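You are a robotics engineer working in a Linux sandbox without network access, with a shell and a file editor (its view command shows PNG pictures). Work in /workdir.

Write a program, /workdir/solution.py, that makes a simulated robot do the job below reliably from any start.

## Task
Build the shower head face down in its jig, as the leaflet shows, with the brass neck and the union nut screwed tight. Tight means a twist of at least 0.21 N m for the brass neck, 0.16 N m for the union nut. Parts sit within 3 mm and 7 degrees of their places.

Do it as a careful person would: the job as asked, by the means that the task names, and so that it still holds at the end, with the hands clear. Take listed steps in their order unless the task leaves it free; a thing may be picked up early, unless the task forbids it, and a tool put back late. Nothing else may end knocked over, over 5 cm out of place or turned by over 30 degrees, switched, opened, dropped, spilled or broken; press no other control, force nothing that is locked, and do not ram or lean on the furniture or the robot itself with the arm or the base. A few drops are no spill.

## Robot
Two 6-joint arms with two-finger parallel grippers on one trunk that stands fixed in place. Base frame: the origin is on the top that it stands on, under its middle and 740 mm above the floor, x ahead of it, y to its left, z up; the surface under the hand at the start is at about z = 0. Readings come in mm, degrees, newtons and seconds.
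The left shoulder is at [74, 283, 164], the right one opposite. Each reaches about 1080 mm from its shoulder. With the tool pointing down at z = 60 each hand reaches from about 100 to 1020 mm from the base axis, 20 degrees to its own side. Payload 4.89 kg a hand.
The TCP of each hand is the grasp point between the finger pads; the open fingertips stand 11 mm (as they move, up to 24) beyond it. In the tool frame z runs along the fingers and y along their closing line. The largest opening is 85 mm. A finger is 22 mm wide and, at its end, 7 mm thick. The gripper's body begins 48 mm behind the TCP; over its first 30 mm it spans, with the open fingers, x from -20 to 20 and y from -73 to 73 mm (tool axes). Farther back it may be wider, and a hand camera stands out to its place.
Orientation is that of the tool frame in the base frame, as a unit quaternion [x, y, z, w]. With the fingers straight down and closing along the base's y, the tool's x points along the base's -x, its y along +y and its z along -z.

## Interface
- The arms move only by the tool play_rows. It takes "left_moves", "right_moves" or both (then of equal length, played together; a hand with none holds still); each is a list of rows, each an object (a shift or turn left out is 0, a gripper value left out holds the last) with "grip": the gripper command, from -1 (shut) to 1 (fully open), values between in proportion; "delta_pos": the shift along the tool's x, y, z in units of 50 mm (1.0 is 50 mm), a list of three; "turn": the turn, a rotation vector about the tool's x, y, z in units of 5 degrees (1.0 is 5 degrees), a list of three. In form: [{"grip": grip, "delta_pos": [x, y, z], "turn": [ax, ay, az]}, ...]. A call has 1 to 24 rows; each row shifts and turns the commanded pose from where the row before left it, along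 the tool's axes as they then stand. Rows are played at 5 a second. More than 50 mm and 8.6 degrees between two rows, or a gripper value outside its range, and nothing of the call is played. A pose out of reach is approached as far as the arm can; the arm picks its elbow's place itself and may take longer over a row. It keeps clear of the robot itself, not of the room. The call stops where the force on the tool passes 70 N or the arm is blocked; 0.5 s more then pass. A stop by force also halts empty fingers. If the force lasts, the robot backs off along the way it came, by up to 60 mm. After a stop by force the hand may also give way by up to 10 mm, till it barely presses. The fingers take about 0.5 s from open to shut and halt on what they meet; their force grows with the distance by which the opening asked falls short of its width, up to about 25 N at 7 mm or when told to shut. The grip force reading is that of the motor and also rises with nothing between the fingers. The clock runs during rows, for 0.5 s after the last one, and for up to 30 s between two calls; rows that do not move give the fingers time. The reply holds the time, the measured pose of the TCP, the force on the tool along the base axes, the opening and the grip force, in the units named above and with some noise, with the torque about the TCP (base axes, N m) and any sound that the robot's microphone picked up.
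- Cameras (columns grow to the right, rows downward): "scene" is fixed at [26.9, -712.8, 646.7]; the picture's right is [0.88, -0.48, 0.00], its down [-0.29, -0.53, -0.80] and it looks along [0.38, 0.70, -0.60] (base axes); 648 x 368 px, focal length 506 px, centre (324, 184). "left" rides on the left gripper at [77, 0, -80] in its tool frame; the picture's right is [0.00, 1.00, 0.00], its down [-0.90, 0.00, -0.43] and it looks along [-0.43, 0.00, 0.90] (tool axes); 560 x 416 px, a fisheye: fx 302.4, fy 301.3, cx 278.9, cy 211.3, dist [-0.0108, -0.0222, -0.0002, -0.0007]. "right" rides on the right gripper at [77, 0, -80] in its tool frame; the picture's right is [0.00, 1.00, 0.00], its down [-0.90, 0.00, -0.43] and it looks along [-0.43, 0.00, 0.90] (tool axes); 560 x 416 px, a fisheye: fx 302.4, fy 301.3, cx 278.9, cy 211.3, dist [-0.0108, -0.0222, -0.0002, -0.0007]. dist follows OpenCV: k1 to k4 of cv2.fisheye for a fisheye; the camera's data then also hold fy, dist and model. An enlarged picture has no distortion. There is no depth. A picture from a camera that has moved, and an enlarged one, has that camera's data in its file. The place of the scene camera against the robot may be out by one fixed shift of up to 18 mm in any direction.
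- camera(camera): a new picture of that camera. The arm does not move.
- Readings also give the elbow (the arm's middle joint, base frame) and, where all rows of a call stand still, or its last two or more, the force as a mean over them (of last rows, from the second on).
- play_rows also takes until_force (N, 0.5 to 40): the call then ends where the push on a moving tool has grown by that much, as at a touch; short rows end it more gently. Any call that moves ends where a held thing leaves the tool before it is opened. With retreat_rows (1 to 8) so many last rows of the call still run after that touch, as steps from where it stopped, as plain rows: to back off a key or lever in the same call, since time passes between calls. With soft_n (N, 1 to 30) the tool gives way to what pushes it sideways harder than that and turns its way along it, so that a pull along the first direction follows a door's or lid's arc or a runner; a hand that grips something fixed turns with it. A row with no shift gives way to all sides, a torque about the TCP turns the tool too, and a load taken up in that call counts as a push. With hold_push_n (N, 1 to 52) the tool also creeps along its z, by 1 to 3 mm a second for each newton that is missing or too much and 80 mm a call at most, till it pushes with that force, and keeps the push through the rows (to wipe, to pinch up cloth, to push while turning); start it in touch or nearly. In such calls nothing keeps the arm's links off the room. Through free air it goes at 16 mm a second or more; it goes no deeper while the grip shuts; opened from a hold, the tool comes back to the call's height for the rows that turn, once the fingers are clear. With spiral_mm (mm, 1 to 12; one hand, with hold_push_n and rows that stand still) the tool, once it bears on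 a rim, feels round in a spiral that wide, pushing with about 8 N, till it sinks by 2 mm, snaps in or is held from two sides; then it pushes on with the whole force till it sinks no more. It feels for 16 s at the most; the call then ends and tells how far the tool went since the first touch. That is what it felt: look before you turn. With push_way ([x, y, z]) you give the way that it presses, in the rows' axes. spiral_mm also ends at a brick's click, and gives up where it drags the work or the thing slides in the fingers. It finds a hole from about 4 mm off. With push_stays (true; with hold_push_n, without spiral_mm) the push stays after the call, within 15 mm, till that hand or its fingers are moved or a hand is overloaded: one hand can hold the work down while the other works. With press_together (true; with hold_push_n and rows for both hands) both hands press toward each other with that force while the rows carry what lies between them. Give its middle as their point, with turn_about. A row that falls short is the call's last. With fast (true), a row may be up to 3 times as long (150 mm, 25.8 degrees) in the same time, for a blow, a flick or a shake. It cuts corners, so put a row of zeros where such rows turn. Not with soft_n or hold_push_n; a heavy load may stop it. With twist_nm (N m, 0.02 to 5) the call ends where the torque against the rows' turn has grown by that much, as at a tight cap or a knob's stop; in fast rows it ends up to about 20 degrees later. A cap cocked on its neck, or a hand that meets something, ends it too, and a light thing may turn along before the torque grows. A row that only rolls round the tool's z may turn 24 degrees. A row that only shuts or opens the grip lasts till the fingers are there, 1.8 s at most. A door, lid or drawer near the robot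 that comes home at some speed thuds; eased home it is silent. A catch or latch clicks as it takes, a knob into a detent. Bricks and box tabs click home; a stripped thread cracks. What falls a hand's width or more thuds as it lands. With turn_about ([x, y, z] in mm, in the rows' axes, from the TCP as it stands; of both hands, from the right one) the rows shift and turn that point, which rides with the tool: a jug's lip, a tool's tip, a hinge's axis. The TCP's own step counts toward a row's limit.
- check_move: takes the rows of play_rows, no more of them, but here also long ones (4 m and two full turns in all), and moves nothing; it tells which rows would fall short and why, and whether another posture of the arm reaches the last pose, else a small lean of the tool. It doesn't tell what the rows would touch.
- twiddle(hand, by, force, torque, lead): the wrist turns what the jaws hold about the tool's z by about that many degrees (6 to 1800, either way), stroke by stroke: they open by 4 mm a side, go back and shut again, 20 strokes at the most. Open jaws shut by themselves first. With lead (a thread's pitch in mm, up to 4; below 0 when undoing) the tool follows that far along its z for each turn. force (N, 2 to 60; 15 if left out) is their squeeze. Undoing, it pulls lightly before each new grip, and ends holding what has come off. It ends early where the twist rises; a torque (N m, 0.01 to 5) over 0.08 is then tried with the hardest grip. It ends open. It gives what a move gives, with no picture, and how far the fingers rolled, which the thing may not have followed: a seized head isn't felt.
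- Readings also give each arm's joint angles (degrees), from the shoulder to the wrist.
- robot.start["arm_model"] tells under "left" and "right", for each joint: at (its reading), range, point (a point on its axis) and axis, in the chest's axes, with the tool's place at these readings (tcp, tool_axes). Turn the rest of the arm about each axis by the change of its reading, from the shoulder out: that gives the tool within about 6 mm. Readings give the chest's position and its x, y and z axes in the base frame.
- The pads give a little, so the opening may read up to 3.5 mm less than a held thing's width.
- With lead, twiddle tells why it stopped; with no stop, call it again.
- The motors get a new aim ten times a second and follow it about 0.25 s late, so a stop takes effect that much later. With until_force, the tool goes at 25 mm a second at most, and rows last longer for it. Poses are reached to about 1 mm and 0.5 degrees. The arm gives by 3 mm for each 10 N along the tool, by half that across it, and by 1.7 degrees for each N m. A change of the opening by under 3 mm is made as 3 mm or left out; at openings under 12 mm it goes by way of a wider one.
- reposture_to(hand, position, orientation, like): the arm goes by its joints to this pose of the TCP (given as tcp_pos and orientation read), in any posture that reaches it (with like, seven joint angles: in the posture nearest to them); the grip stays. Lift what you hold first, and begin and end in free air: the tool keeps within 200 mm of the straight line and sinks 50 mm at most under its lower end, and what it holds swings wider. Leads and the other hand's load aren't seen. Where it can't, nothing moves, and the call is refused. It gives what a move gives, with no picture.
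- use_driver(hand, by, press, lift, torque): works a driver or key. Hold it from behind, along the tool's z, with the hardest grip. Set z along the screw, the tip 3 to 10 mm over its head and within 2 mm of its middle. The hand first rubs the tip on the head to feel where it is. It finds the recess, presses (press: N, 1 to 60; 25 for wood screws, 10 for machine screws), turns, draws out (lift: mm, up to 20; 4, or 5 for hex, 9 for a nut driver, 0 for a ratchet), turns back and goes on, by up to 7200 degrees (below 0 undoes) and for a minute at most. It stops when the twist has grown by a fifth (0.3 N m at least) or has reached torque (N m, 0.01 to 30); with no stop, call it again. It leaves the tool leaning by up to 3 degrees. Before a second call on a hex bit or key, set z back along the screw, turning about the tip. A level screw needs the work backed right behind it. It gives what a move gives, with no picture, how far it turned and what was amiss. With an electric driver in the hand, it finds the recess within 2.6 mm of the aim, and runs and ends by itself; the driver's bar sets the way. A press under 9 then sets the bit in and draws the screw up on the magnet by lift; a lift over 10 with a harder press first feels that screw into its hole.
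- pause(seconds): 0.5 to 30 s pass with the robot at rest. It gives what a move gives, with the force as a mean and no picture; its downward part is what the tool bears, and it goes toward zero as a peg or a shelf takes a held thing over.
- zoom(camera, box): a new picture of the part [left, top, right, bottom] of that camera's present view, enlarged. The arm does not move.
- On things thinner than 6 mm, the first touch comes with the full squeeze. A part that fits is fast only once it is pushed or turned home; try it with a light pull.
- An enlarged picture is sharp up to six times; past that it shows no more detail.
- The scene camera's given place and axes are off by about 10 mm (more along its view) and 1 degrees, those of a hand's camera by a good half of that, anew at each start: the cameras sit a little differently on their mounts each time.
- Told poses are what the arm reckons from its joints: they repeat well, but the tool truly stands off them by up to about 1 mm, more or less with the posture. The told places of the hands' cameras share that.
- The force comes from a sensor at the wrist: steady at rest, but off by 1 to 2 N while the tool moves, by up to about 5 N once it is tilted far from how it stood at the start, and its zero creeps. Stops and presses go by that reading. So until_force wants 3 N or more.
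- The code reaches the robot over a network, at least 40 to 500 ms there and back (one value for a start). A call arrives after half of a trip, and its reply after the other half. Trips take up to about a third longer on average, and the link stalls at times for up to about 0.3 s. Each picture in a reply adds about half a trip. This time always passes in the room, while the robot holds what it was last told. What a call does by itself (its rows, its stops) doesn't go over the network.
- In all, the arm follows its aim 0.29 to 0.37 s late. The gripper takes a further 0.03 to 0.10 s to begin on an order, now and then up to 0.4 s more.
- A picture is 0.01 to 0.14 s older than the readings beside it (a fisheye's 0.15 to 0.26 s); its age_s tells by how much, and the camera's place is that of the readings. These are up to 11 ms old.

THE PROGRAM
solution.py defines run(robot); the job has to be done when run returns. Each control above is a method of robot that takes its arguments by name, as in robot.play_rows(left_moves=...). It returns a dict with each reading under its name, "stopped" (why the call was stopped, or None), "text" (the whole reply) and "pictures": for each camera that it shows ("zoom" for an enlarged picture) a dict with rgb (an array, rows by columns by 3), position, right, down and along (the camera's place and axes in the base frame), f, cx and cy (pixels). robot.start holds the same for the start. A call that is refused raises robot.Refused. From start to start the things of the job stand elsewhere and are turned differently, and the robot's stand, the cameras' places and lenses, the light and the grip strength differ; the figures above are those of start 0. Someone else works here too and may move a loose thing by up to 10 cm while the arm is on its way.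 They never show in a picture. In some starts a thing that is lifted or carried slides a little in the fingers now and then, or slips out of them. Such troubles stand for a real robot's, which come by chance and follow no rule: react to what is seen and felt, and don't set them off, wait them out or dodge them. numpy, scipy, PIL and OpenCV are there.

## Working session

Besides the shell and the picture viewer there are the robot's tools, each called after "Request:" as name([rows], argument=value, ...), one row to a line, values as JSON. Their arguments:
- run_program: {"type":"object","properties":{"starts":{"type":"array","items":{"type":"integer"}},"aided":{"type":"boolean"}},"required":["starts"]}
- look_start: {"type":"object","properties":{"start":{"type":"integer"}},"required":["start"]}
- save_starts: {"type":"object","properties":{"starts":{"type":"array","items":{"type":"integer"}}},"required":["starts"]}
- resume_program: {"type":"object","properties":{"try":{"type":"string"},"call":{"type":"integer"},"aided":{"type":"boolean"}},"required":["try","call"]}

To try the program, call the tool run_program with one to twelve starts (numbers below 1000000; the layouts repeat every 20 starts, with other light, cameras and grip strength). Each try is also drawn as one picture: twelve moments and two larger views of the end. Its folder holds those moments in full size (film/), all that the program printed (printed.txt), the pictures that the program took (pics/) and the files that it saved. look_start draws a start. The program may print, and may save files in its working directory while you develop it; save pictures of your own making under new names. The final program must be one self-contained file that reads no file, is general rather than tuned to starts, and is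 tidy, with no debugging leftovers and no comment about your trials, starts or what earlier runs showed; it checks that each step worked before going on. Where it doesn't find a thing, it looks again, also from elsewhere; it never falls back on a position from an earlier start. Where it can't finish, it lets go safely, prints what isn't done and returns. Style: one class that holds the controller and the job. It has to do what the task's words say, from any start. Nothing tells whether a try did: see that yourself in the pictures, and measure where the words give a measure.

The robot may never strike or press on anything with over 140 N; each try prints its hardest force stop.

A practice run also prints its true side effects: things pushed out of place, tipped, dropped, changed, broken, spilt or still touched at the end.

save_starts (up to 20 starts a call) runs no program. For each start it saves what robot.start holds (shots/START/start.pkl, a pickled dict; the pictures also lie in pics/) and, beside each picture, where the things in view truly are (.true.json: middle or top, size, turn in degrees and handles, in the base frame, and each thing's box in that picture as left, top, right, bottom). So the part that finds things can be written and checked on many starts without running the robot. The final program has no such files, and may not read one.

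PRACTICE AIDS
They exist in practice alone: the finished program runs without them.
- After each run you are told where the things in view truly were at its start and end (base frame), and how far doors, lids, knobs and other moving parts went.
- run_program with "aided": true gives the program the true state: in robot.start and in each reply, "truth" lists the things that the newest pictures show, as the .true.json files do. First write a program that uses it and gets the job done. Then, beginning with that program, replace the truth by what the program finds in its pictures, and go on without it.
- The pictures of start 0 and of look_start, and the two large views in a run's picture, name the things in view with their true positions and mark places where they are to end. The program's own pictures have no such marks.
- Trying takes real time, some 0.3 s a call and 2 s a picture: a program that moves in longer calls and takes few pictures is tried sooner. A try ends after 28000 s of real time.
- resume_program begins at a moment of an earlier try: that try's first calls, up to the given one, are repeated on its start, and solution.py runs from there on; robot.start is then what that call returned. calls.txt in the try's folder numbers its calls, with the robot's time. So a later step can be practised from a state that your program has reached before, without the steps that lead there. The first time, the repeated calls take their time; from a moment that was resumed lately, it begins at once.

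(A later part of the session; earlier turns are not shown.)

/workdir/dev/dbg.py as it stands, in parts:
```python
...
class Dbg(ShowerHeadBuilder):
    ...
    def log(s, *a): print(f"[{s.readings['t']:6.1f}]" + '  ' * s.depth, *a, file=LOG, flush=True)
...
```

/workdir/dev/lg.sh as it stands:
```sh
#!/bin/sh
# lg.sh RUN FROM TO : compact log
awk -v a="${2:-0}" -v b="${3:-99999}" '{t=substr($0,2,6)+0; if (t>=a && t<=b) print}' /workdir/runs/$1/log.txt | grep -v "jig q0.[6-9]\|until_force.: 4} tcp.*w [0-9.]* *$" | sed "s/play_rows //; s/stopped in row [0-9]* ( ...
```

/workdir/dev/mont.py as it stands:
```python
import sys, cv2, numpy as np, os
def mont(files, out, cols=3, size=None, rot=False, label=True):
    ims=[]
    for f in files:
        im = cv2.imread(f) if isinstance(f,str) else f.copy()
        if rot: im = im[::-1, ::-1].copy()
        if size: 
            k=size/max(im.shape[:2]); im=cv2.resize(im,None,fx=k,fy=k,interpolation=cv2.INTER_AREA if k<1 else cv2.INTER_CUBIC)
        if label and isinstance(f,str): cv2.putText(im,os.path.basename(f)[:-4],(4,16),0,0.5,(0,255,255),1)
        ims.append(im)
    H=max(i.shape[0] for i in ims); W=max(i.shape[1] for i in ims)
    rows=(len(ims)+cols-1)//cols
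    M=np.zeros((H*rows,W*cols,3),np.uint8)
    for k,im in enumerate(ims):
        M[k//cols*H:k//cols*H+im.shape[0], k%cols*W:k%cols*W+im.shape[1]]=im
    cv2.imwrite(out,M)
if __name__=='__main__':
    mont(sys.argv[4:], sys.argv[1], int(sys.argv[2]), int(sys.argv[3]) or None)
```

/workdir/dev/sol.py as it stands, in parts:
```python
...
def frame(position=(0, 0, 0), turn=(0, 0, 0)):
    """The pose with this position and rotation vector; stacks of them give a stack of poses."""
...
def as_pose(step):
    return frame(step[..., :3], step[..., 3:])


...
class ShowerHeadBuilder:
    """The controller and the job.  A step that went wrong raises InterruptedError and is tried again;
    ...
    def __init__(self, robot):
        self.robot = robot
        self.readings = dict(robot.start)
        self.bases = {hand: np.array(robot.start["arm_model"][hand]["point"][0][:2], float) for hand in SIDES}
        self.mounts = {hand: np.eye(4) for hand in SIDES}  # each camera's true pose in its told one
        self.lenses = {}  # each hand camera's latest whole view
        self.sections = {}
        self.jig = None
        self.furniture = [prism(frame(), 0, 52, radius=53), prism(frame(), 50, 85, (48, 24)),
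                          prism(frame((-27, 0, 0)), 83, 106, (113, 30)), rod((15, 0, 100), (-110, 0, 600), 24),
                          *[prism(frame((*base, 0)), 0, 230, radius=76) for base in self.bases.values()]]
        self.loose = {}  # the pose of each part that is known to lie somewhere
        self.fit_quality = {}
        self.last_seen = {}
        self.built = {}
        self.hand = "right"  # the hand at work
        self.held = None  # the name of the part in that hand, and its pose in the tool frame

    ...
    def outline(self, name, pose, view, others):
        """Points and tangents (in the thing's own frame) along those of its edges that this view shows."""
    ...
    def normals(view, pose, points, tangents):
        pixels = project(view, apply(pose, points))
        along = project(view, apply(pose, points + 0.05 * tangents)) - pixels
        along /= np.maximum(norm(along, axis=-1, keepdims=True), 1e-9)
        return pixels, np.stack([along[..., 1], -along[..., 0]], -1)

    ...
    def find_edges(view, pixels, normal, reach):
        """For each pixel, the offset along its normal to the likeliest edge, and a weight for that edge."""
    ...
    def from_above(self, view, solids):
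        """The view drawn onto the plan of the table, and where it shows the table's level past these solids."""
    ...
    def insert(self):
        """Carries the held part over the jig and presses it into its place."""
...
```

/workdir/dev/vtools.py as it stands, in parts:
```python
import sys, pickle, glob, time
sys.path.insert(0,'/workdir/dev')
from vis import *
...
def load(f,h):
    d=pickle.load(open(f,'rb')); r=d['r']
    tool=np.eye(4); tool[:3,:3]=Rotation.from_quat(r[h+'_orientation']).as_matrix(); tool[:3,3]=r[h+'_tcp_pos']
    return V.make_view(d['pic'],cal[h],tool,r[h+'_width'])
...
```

```bash
cd /workdir; grep -h "'tilt'\|state\|Error" runs/022_*/log.txt | sed "s/'//g" | cut -c10-150; python3 - <<'E'
import pickle,sys,cv2
sys.path.insert(0,'dev')
from mont import mont
ims=[]
for s in (1,3):
    d=pickle.load(open(f'runs/022_start{s}/data.pkl','rb'))
    for name in ('neck','limiter','ball','nut','strainer'):
        vs=[v for n,v,t in d if n==name]
        ims+= [v['rgb'][...,::-1] for v in (vs+vs)[:4]]
mont(ims,'tmp/m.png',8,240)
E
```

```text
{name: brass neck, centre: [309.0, -297.0, 16.0], size: [32.0, 32.0, 23.0], yaw: 36.0, tilt: 103, foot_top_z: [-6.0, 38.0]}
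{name: flow limiter, centre: [172.0, -65.0, 9.0], size: [14.0, 14.0, 17.0], yaw: 11.0, tilt: 0, foot_top_z: [0.0, 17.0]}
{name: swivel ball, centre: [410.0, 140.0, 12.0], size: [25.0, 25.0, 33.0], yaw: 153.0, tilt: 95, foot_top_z: [-4.0, 27.0]}
{name: union nut, centre: [423.0, -94.0, 19.0], size: [38.0, 38.0, 25.0], yaw: -178.0, tilt: 90, foot_top_z: [-7.0, 45.0]}
{name: inlet strainer, centre: [411.0, -304.0, 10.0], size: [20.0, 20.0, 20.0], yaw: 40.0, tilt: 0, foot_top_z: [0.0, 20.0]}
state 249
{name: brass neck, centre: [169.0, -141.0, 12.0], size: [32.0, 32.0, 23.0], yaw: 9.0, tilt: 180, foot_top_z: [0.0, 23.0]}
{name: flow limiter, centre: [454.0, -13.0, 7.0], size: [14.0, 14.0, 17.0], yaw: 33.0, tilt: 90, foot_top_z: [0.0, 15.0]}
{name: swivel ball, centre: [480.0, 105.0, 12.0], size: [25.0, 25.0, 33.0], yaw: -29.0, tilt: 95, foot_top_z: [-7.0, 31.0]}
{name: union nut, centre: [389.0, -315.0, 19.0], size: [38.0, 38.0, 25.0], yaw: 90.0, tilt: 90, foot_top_z: [-8.0, 46.0]}
 InterruptedError("the hand found no clear way")
edError: the hand found no clear way
{name: brass neck, centre: [341.0, -318.0, 21.0], size: [32.0, 32.0, 23.0], yaw: 127.0, tilt: 68, foot_top_z: [-4.0, 45.0]}
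{name: flow limiter, centre: [232.0, -181.0, 9.0], size: [14.0, 14.0, 17.0], yaw: 87.0, tilt: 0, foot_top_z: [0.0, 17.0]}
{name: swivel ball, centre: [279.0, 111.0, 17.0], size: [25.0, 25.0, 33.0], yaw: -159.0, tilt: 0, foot_top_z: [0.0, 33.0]}
{name: union nut, centre: [317.0, -134.0, 13.0], size: [38.0, 38.0, 25.0], yaw: 25.0, tilt: 0, foot_top_z: [0.0, 25.0]}
 strainer
{name: brass neck, centre: [386.0, 110.0, 16.0], size: [32.0, 32.0, 23.0], yaw: -32.0, tilt: 90, foot_top_z: [-4.0, 36.0]}
{name: flow limiter, centre: [420.0, -140.0, 7.0], size: [14.0, 14.0, 17.0], yaw: -171.0, tilt: 90, foot_top_z: [-2.0, 16.0]}
{name: swivel ball, centre: [261.0, -156.0, 12.0], size: [25.0, 25.0, 33.0], yaw: 65.0, tilt: 95, foot_top_z: [-7.0, 30.0]}
 InterruptedError("the hand found no clear way")
edError: the hand found no clear wayTraceback (most recent call last):
  File "<stdin>", line 6, in <module>
FileNotFoundError: [Errno 2] No such file or directory: 'runs/022_start3/data.pkl'
```

View /workdir/tmp/m.png

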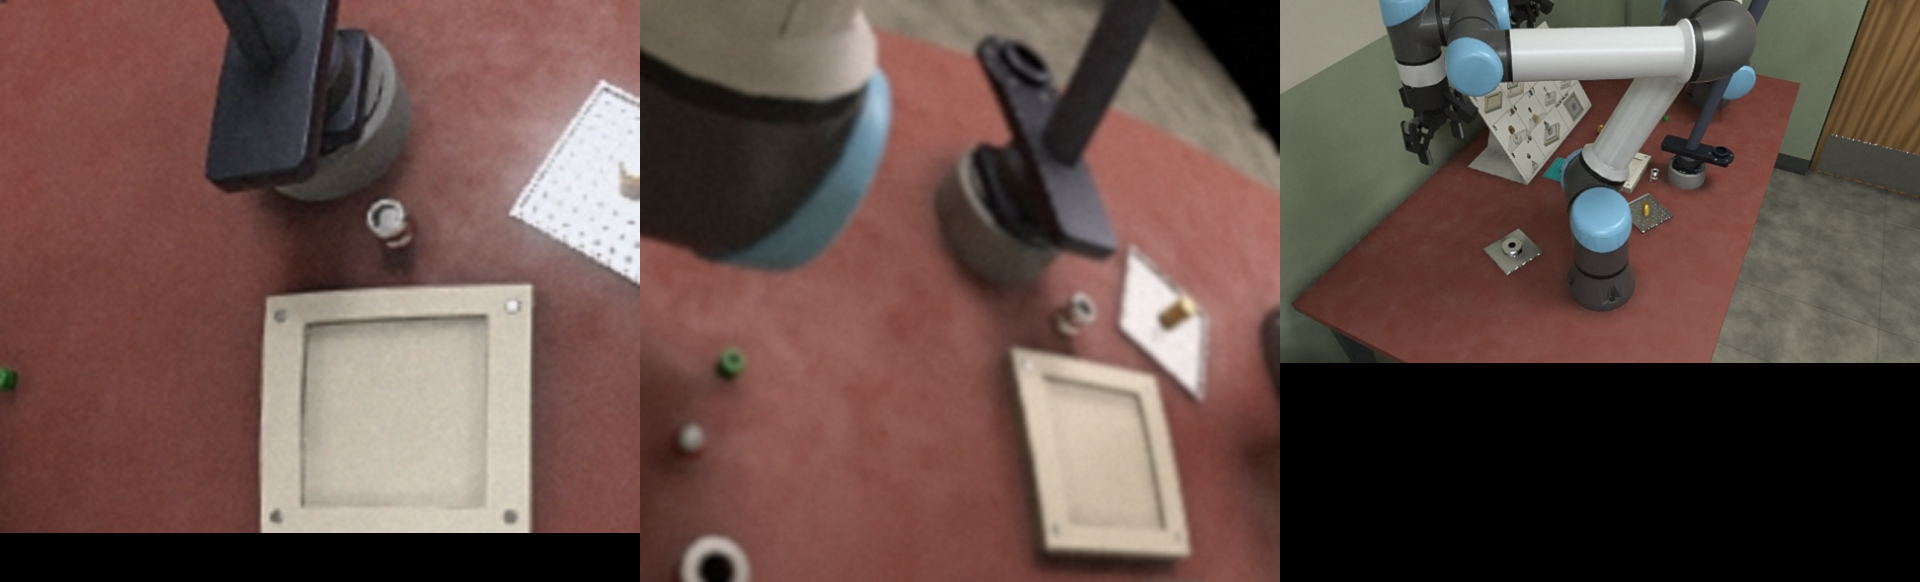

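```bash
cd /workdir; dev/lg.sh 022_start3 60 260 200 | grep -v "id#" | head -30; echo; dev/lg.sh 022_start5 255 400 260 | tail -22 | head -14; echo; dev/lg.sh 022_start14 255 400 260 | head -14
```

```text
[ 60.3] -> [-2.4 0.2 8.6 -0. -0.5 -0.1] [330.6 1.2 0. ] h0.2 t0.0
[ 68.8] calibrate left
[ 89.7] -> [ 1.1 -2.3 2. 0.5 -0.3 -0.1] [329.6 0.9 0. ] h0.1 t0.0
[ 89.7] survey left
[ 98.2] scan left
[ 112.7] scan left
[ 123.2] scan left
[ 133.6] scan left
[ 144.7] scan right
[ 154.9] scan right
[ 164.2] scan right
[ 174.4] scan right
[ 174.4] -> mat(423,-157 t0 q0.85) plate(407,165 t0 q0.73) neck(339,-315 t0 q0.65) nut(317,-133 t0 q0.72) ball(279,112 t0 q0.63) cover(178,123 t0 q0.78) limiter(233,-178 t0 q0.70)
[ 174.4] take right neck
[ 188.5] fit#303 neck q0.85 [ 339.1 -317.3 0.6] h0.0 t0.0 d [-0.1 -1.9 0.6] TRUE [339.0, -318.0, 12.0] z[0.0, 23.0] y153.0 t0
[ 195.8] fit#304 neck q0.89 [ 339.1 -316.6 20.5] h0.0 t0.1 d [ 0.1 0.7 -0.2] TRUE [339.0, -317.0, 32.0] z[20.0, 43.0] y153.0 t0
[ 195.8] -> w32.0 held [ -0.2 0.5 -25.8 -0.1 0. 0.2] lean0 head-0
[ 204.0] {until_force: 4} [ 330.3 -317.8 16.6] h0.0 t67.8 F [-1.8, 1.8, 0.1] M [-0.14, -0.25, 0.05] w 32.0 
[ 226.0] {name: brass neck, centre: [341.0, -318.0, 21.0], size: [32.0, 32.0, 23.0], yaw: 127.0, tilt: 68, foot_top_z: [-4.0, 45.0]}
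[ 226.0] take right limiter
[ 232.0] fit#305 limiter q0.80 [ 232.7 -180.1 0.1] h0.0 t0.2 d [-0. -1.6 0.1] TRUE [232.0, -181.0, 9.0] z[0.0, 17.0] y87.0 t0
[ 239.3] fit#306 limiter q0.74 [ 231.7 -179.4 20. ] h0.0 t0.4 d [-0.4 0.6 -0.2] TRUE [232.0, -181.0, 9.0] z[0.0, 17.0] y87.0 t0
[ 239.3] -> w13.6 held [ 0.2 0.7 -35.1 0.4 0.2 -29.5] lean-0 head30
[ 243.4] {} [ 182.3 -237.6 54.7] h-30.4 t25.1 F [-0.6, 1.0, 0.6] M [-0.12, -0.11, -0.03] w 0.0 stopped in row 13 (right hand): the held thing left the tool; the commanded pose is now the measured one
[ 243.4] recover right

[ 271.3] {name: swivel ball, centre: [261.0, -156.0, 12.0], size: [25.0, 25.0, 33.0], yaw: 65.0, tilt: 95, foot_top_z: [-7.0, 30.0]}
[ 271.3] take right nut
[ 279.7] fit#198 nut q0.83 [ 267.1 -376.7 -1.2] h0.0 t0.2 d [-3. -1.1 -1.2] TRUE [267.0, -377.0, 13.0] z[0.0, 25.0] y124.0 t0
[ 286.8] fit#199 nut q0.73 [ 267.3 -376.4 18.9] h0.1 t0.2 d [0.3 0.2 0. ] TRUE [267.0, -376.0, 33.0] z[20.0, 45.0] y124.0 t1
[ 286.8] -> w38.1 held [ 7.2 0. -29.4 -3. -20. 15.1] lean20 head-15
[ 293.0] {until_force: 4} [ 262.7 -377.2 15.9] h10.5 t47.7 F [0.8, 1.1, -1.5] M [-0.03, 0.21, 0.14] w 38.1 
[ 296.9] end real 285s cpu 16s pics 75

[ 271.9] {name: union nut, centre: [389.0, -315.0, 19.0], size: [38.0, 38.0, 25.0], yaw: 90.0, tilt: 90, foot_top_z: [-8.0, 46.0]}
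[ 271.9] take right strainer
[ 276.7] fit#98 strainer q0.82 [ 284.8 -335.1 0. ] h0.0 t0.1 d [ 3.4 -2.2 0. ] TRUE [285.0, -335.0, 10.0] z[0.0, 20.0] y-87.0 t0
[ 282.7] fit#99 strainer q0.55 [ 285.4 -336.7 19. ] h0.1 t0.6 d [ 0.6 -1.6 -0.9] TRUE [285.0, -336.0, 30.0] z[20.0, 40.0] y-87.0 t0
[ 282.7] -> w13.2 held [ 4.7 -0.8 -37.6 1. -9.9 -15.1] lean10 head15
[ 284.1] {} [ 281.7 -340.1 52.2] h-2.0 t1.7 F [-0.5, -0.4, -1.3] M [0.03, -0.03, -0.05] w 0.0 stopped in row 3 (right hand): the held thing left the tool; the commanded pose is now the measured one
[ 284.1] recover right
[ 287.7] end real 266s cpu 12s pics 58
```

```bash
cd /workdir; grep "id#" runs/022_start3/log.txt | grep "\[ *4[4-6][0-9.]* *-2[5-7]" | cut -c1-170; grep -c "id#" runs/022_start3/log.txt; cat > dev/ft.py <<'E'
import sys, pickle, glob, cv2, json, os
sys.path.insert(0,'/workdir/dev')
from sol import *
from mont import mont
np.set_printoptions(suppress=True, precision=1, linewidth=200)
class R0: start={'arm_model':{'left':{'point':[[60,420,0]]},'right':{'point':[[60,-420,0]]}}}
B=ShowerHeadBuilder(R0)
def pics(run): return [f for f in sorted(glob.glob(f'/workdir/runs/{run}/pics/*.png'),key=lambda f:int(os.path.basename(f).split('_')[0])) if not os.path.basename(f).startswith('000')]
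def fits(run): return pickle.load(open(f'/workdir/runs/{run}/fits.pkl','rb'))
def views(run,f):
    P=pics(run); return [dict(v,rgb=cv2.imread(P[v['n']-1])[...,::-1].astype(np.float32)) for v in f['views']]
def overlay(view,name,pose,others=(),r=16):
    im=view['rgb'].astype(np.uint8)[...,::-1].copy()
    P,T=B.outline(name,pose,view,others)
    if len(P):
        px,n=B.normals(view,pose,P,T); off,st=B.find_edges(view,px,n,2)
        for p,o,s in zip(px,off,st): cv2.circle(im,tuple(np.int32(p*16)),r,(0,255,0) if s>.5 and abs(o)<1 else (255,0,255),-1,cv2.LINE_AA,4)
    return im
if __name__=='__main__':
    ims=[]; run=None
    for a in sys.argv[3:]:
        if 'start' in a: run=a; F=fits(run); continue
        f=F[int(a.rstrip('r'))]
        for v in views(run,f):
            im=v['rgb'].astype(np.uint8)[...,::-1].copy() if a.endswith('r') else overlay(v,f['name'],f['pose'],f['others'])
            cv2.putText(im,f"{a} {f['name']} {f['q']:.2f}",(4,22),0,.8,(0,255,255),2); ims.append(im)
    mont(ims,'/workdir/tmp/m.png',int(sys.argv[1]),int(sys.argv[2]))
E
python3 - <<'E'
import sys; sys.path.insert(0,'/workdir/dev')
from ft import *
P=[p for p in pics('022_start3') if 'zoom' not in p]
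d=pickle.load(open('runs/022_start1/data.pkl','rb'))
mont([P[k] for k in (4,8,9)]+[P[-1]],'tmp/m.png',4,480)
ims=[v['rgb'][...,::-1] for n,v,t in d if n in('neck','ball','nut')]
for s in (5,14): ims+=[p for p in pics(f'022_start{s}')[-22:] if 'zoom' in p]
mont(ims,'tmp/m2.png',9,210)
E
```

```text
61
```

View /workdir/tmp/m.png

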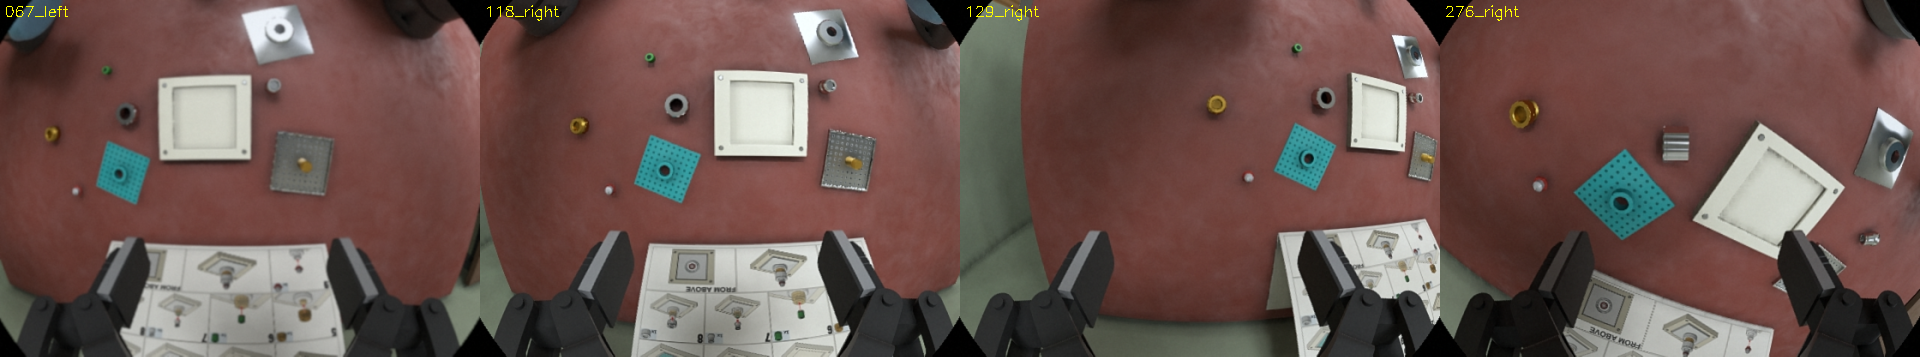

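View /workdir/tmp/m2.png

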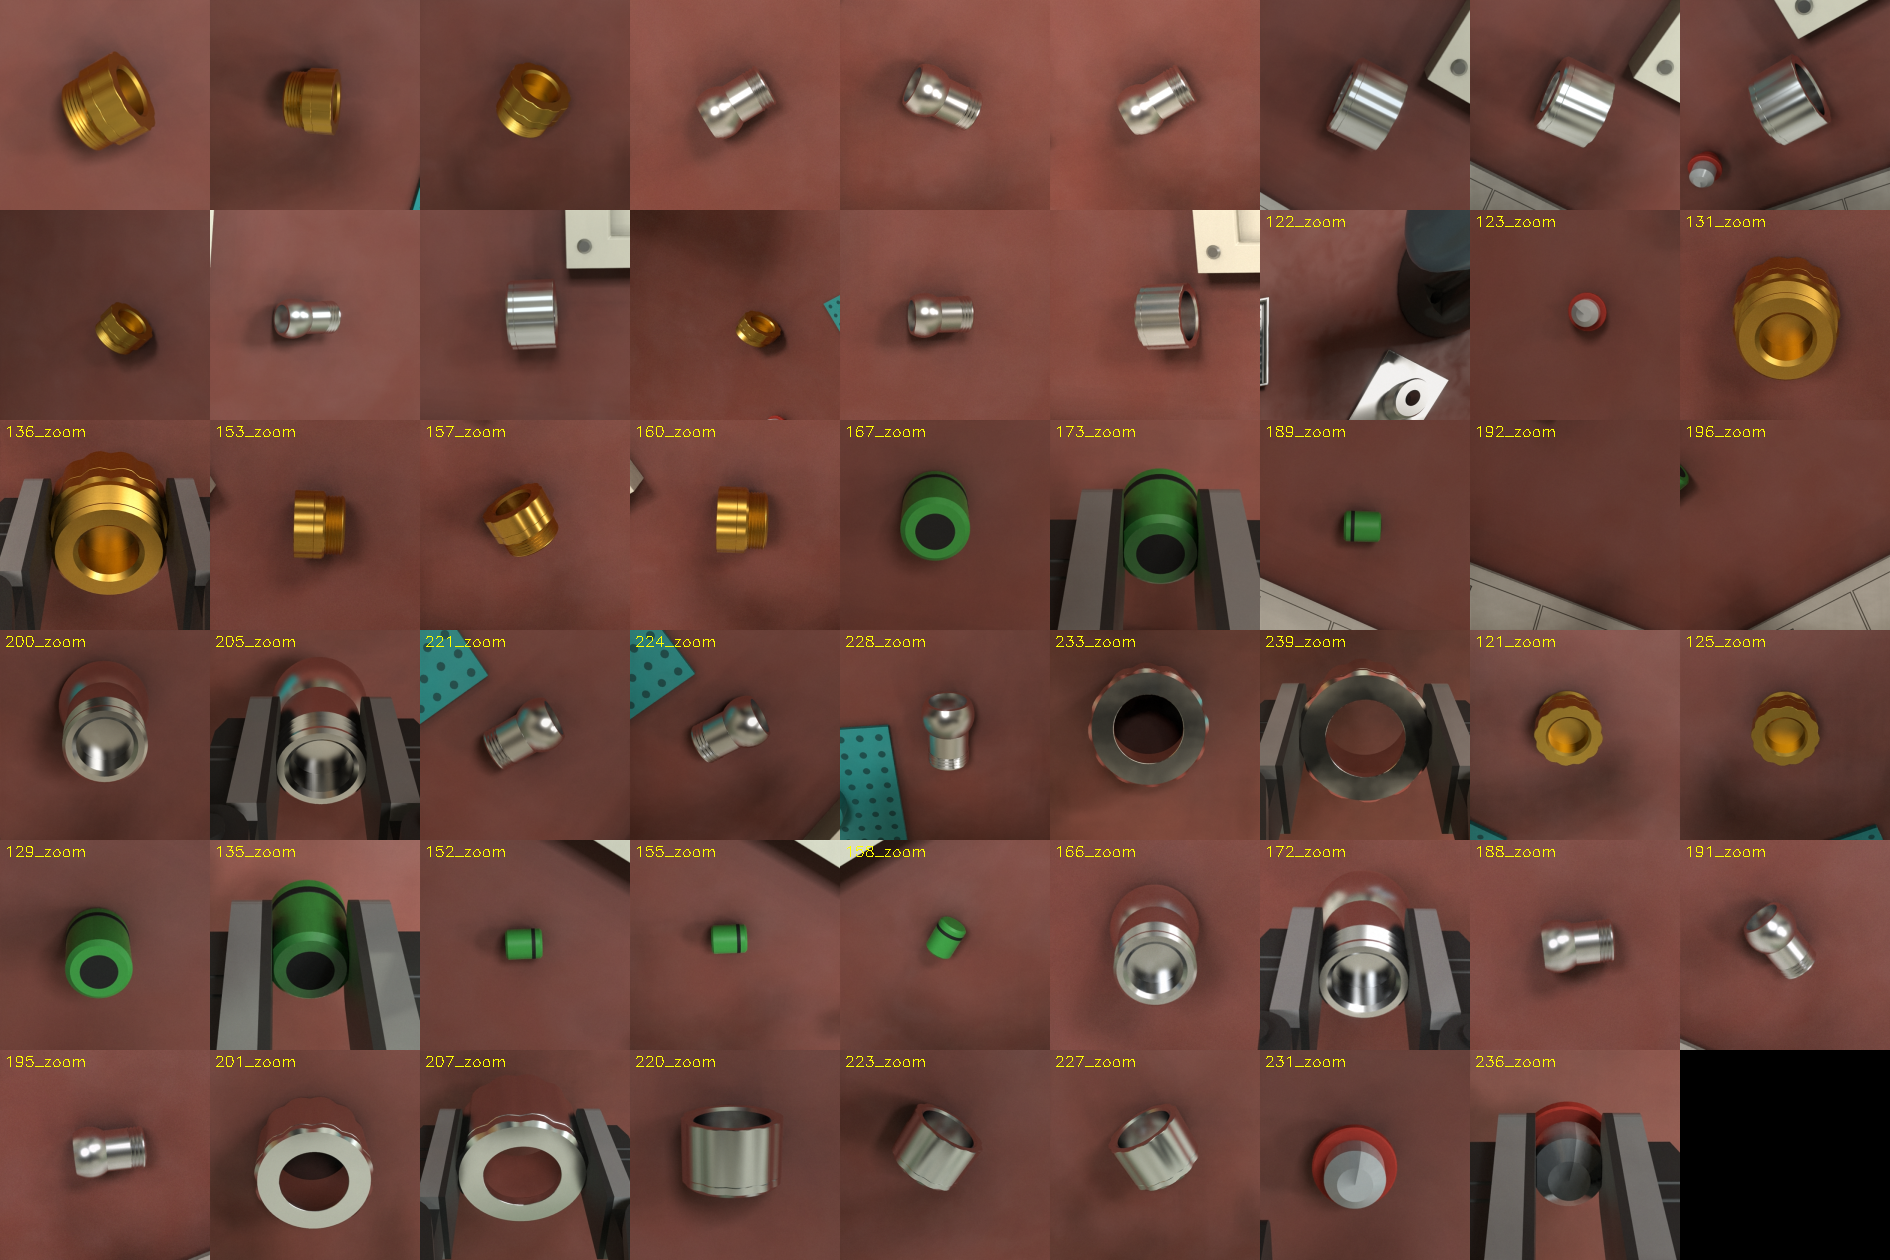

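```bash
cd /workdir; cat >> dev/ft.py <<'E'
def whole(f,mount=np.eye(4),width=85):
    j=json.load(open(f[:-4]+'.json')); j=j.get('camera',j)
    axes=np.column_stack([j[k] for k in('right','down','along')]); told=frame(j['position'],Rotation.from_matrix(axes).as_rotvec(degrees=True))
    c=np.eye(4); c[:3,:3]=Rotation.from_matrix(np.array([[0,1,0],[-.903,0,-.4295],[-.4295,0,.903]]).T).as_matrix(); c[:3,3]=(76.6,0,-79.6)
    return dict(rgb=cv2.imread(f)[...,::-1].astype(np.float32),told=told,pose=told@mount,focal=np.array([j['f'],j.get('fy',j['f'])]),dist=j.get('dist'),centre=np.array([j['cx'],j['cy']]),tool=told@inv(c),width=width)
E
grep "id#" runs/022_start3/log.txt | awk '{t=substr($0,2,6)+0; if (t>140 && t<160) print}' | cut -c1-130; python3 - <<'E'
import sys; sys.path.insert(0,'/workdir/dev')
from ft import *
P=[p for p in pics('022_start3') if 'zoom' not in p]
for k in (8,9):
    v=whole(P[k],as_pose(np.array([-2.4,0.2,8.6,0,-0.5,-0.1])))
    colours,seen=B.from_above(v,B.furniture)
    contrast = norm(np.log(colours + 20) - np.log(cv2.medianBlur(np.uint8(colours), 31) + 20.0), axis=-1)
    score = cv2.GaussianBlur(np.clip(contrast / 0.3 - 0.4, 0, 1) * seen, (0, 0), 4.0)
    i,j=int((457+100)/2),int((-264+760)/2)
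    print(seen[i,j],score[i-8:i+8,j-8:j+8].max(),contrast[i-8:i+8,j-8:j+8].max())
E
grep -A1 "find_furn" runs/022_start3/log.txt
```

```text
[ 144.7]     id#166 [135.3 346.1  -0. ] h-0.0 t0.0 nut:0.19 neck:0.18 ball:0.17 limiter:0.17 strainer:0.14
[ 144.7]     id#171 [152.1 260.3  -0. ] h-0.0 t0.0 nut:0.15 strainer:0.12 neck:0.11 ball:0.11 limiter:0.09
[ 144.7]     id#175 [  94.9 -331.1    0. ] h-0.0 t0.0 ball:0.12 limiter:0.12 nut:0.11 strainer:0.10 neck:0.09
[ 144.7]     id#181 [ 615.3 -645.8   -0. ] h-0.0 t0.0 nut:0.09 limiter:0.08 ball:0.08 strainer:0.07 neck:0.06
[ 144.7]     id#186 [141.3  65.6  -0. ] h0.0 t0.0 nut:0.06 limiter:0.05 strainer:0.05 ball:0.05 neck:0.05
[ 144.7]     id#192 [ 140.9 -450.6   -0. ] h0.0 t0.0 strainer:0.25 nut:0.19 neck:0.18 ball:0.18 limiter:0.16
[ 144.7]     id#196 [257.3 111.8   0. ] h-0.0 t0.0 nut:0.10 limiter:0.10 ball:0.09 strainer:0.08 neck:0.07
[ 154.9]     id#199 [233.5 134.2   0. ] h0.0 t0.0 limiter:0.18 strainer:0.15 ball:0.14 nut:0.11 neck:0.10
[ 154.9]     id#207 [ 733.4 -207.6    0. ] h0.0 t0.0 strainer:0.10 nut:0.10 limiter:0.09 ball:0.08 neck:0.08
[ 154.9]     id#209 [355.1 105.9   0. ] h0.0 t0.0 limiter:0.19 strainer:0.13 nut:0.12 neck:0.11 ball:0.09
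[ 154.9]     id#215 [240.1  63.9   0. ] h0.0 t0.0 ball:0.20 nut:0.16 neck:0.12 limiter:0.08 strainer:0.07
[ 154.9]     id#222 [353.7 201.9  -0. ] h0.0 t0.0 strainer:0.17 limiter:0.12 neck:0.10 nut:0.09 ball:0.08
[ 154.9]     id#225 [ 746.1 -504.6   -0. ] h0.0 t0.0 ball:0.09 neck:0.08 nut:0.08 strainer:0.04 limiter:0.04
[ 154.9]     id#230 [143.3  61.3   0. ] h-0.0 t0.0 ball:0.11 limiter:0.10 nut:0.10 strainer:0.09 neck:0.08
True 0.5804888699410942 1.3990537953020905
True 0.5355812738830282 1.2095478925370213
[   0.0] find_furniture right
[  38.4]   -> [330.   6.   0.] h-0.0 t0.0 [708.  14.] [1768.    0.] [    0. -1688.] [   0. 1710.]
```

```bash
cd /workdir; ls; ls dev runs; wc -l dev/sol.py; cat dev/mk.sh
```

```text
__pycache__
dev
pics
runs
shots
solution.py
start0
tmp
dev:
base.py
base2.py
base3.py
cal1.py
cal2.py
dbg.py
e1.py
e2.py
e3.py
e4.py
e5.py
e6.py
e7.py
e8.py
e9.py
ft.py
geo.py
lg.sh
m1.py
m2.py
mk.sh
mont.py
s1.py
s2.py
sol.py
sol_v1.py
t1.py
t2.py
t3.py
t4.py
t5.py
t6.py
t7.py
t8.py
t9.py
tri.py
vis.py
vtools.py

runs:
002_start1
003_start0
004_start0
005_start0
006_start0
007_start0
008_start18
008_start2
008_start6
009_start0
010_start0
011_start0
012_start0
013_start0
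014_start0
015_start0
016_start0
017_start0
018_start1
018_start12
018_start14
018_start17
018_start2
018_start3
018_start4
018_start5
018_start7
018_start9
019_start1
020_start1
021_start0
021_start18
021_start2
021_start4
021_start6
021_start9
022_start1
022_start14
022_start3
022_start5
1026 dev/sol.py
#!/bin/sh
cd /workdir
if [ "$1" = final ]; then cp dev/sol.py solution.py; else cat dev/sol.py dev/dbg.py "$@" > solution.py; fi
python3 -m py_compile solution.py
```

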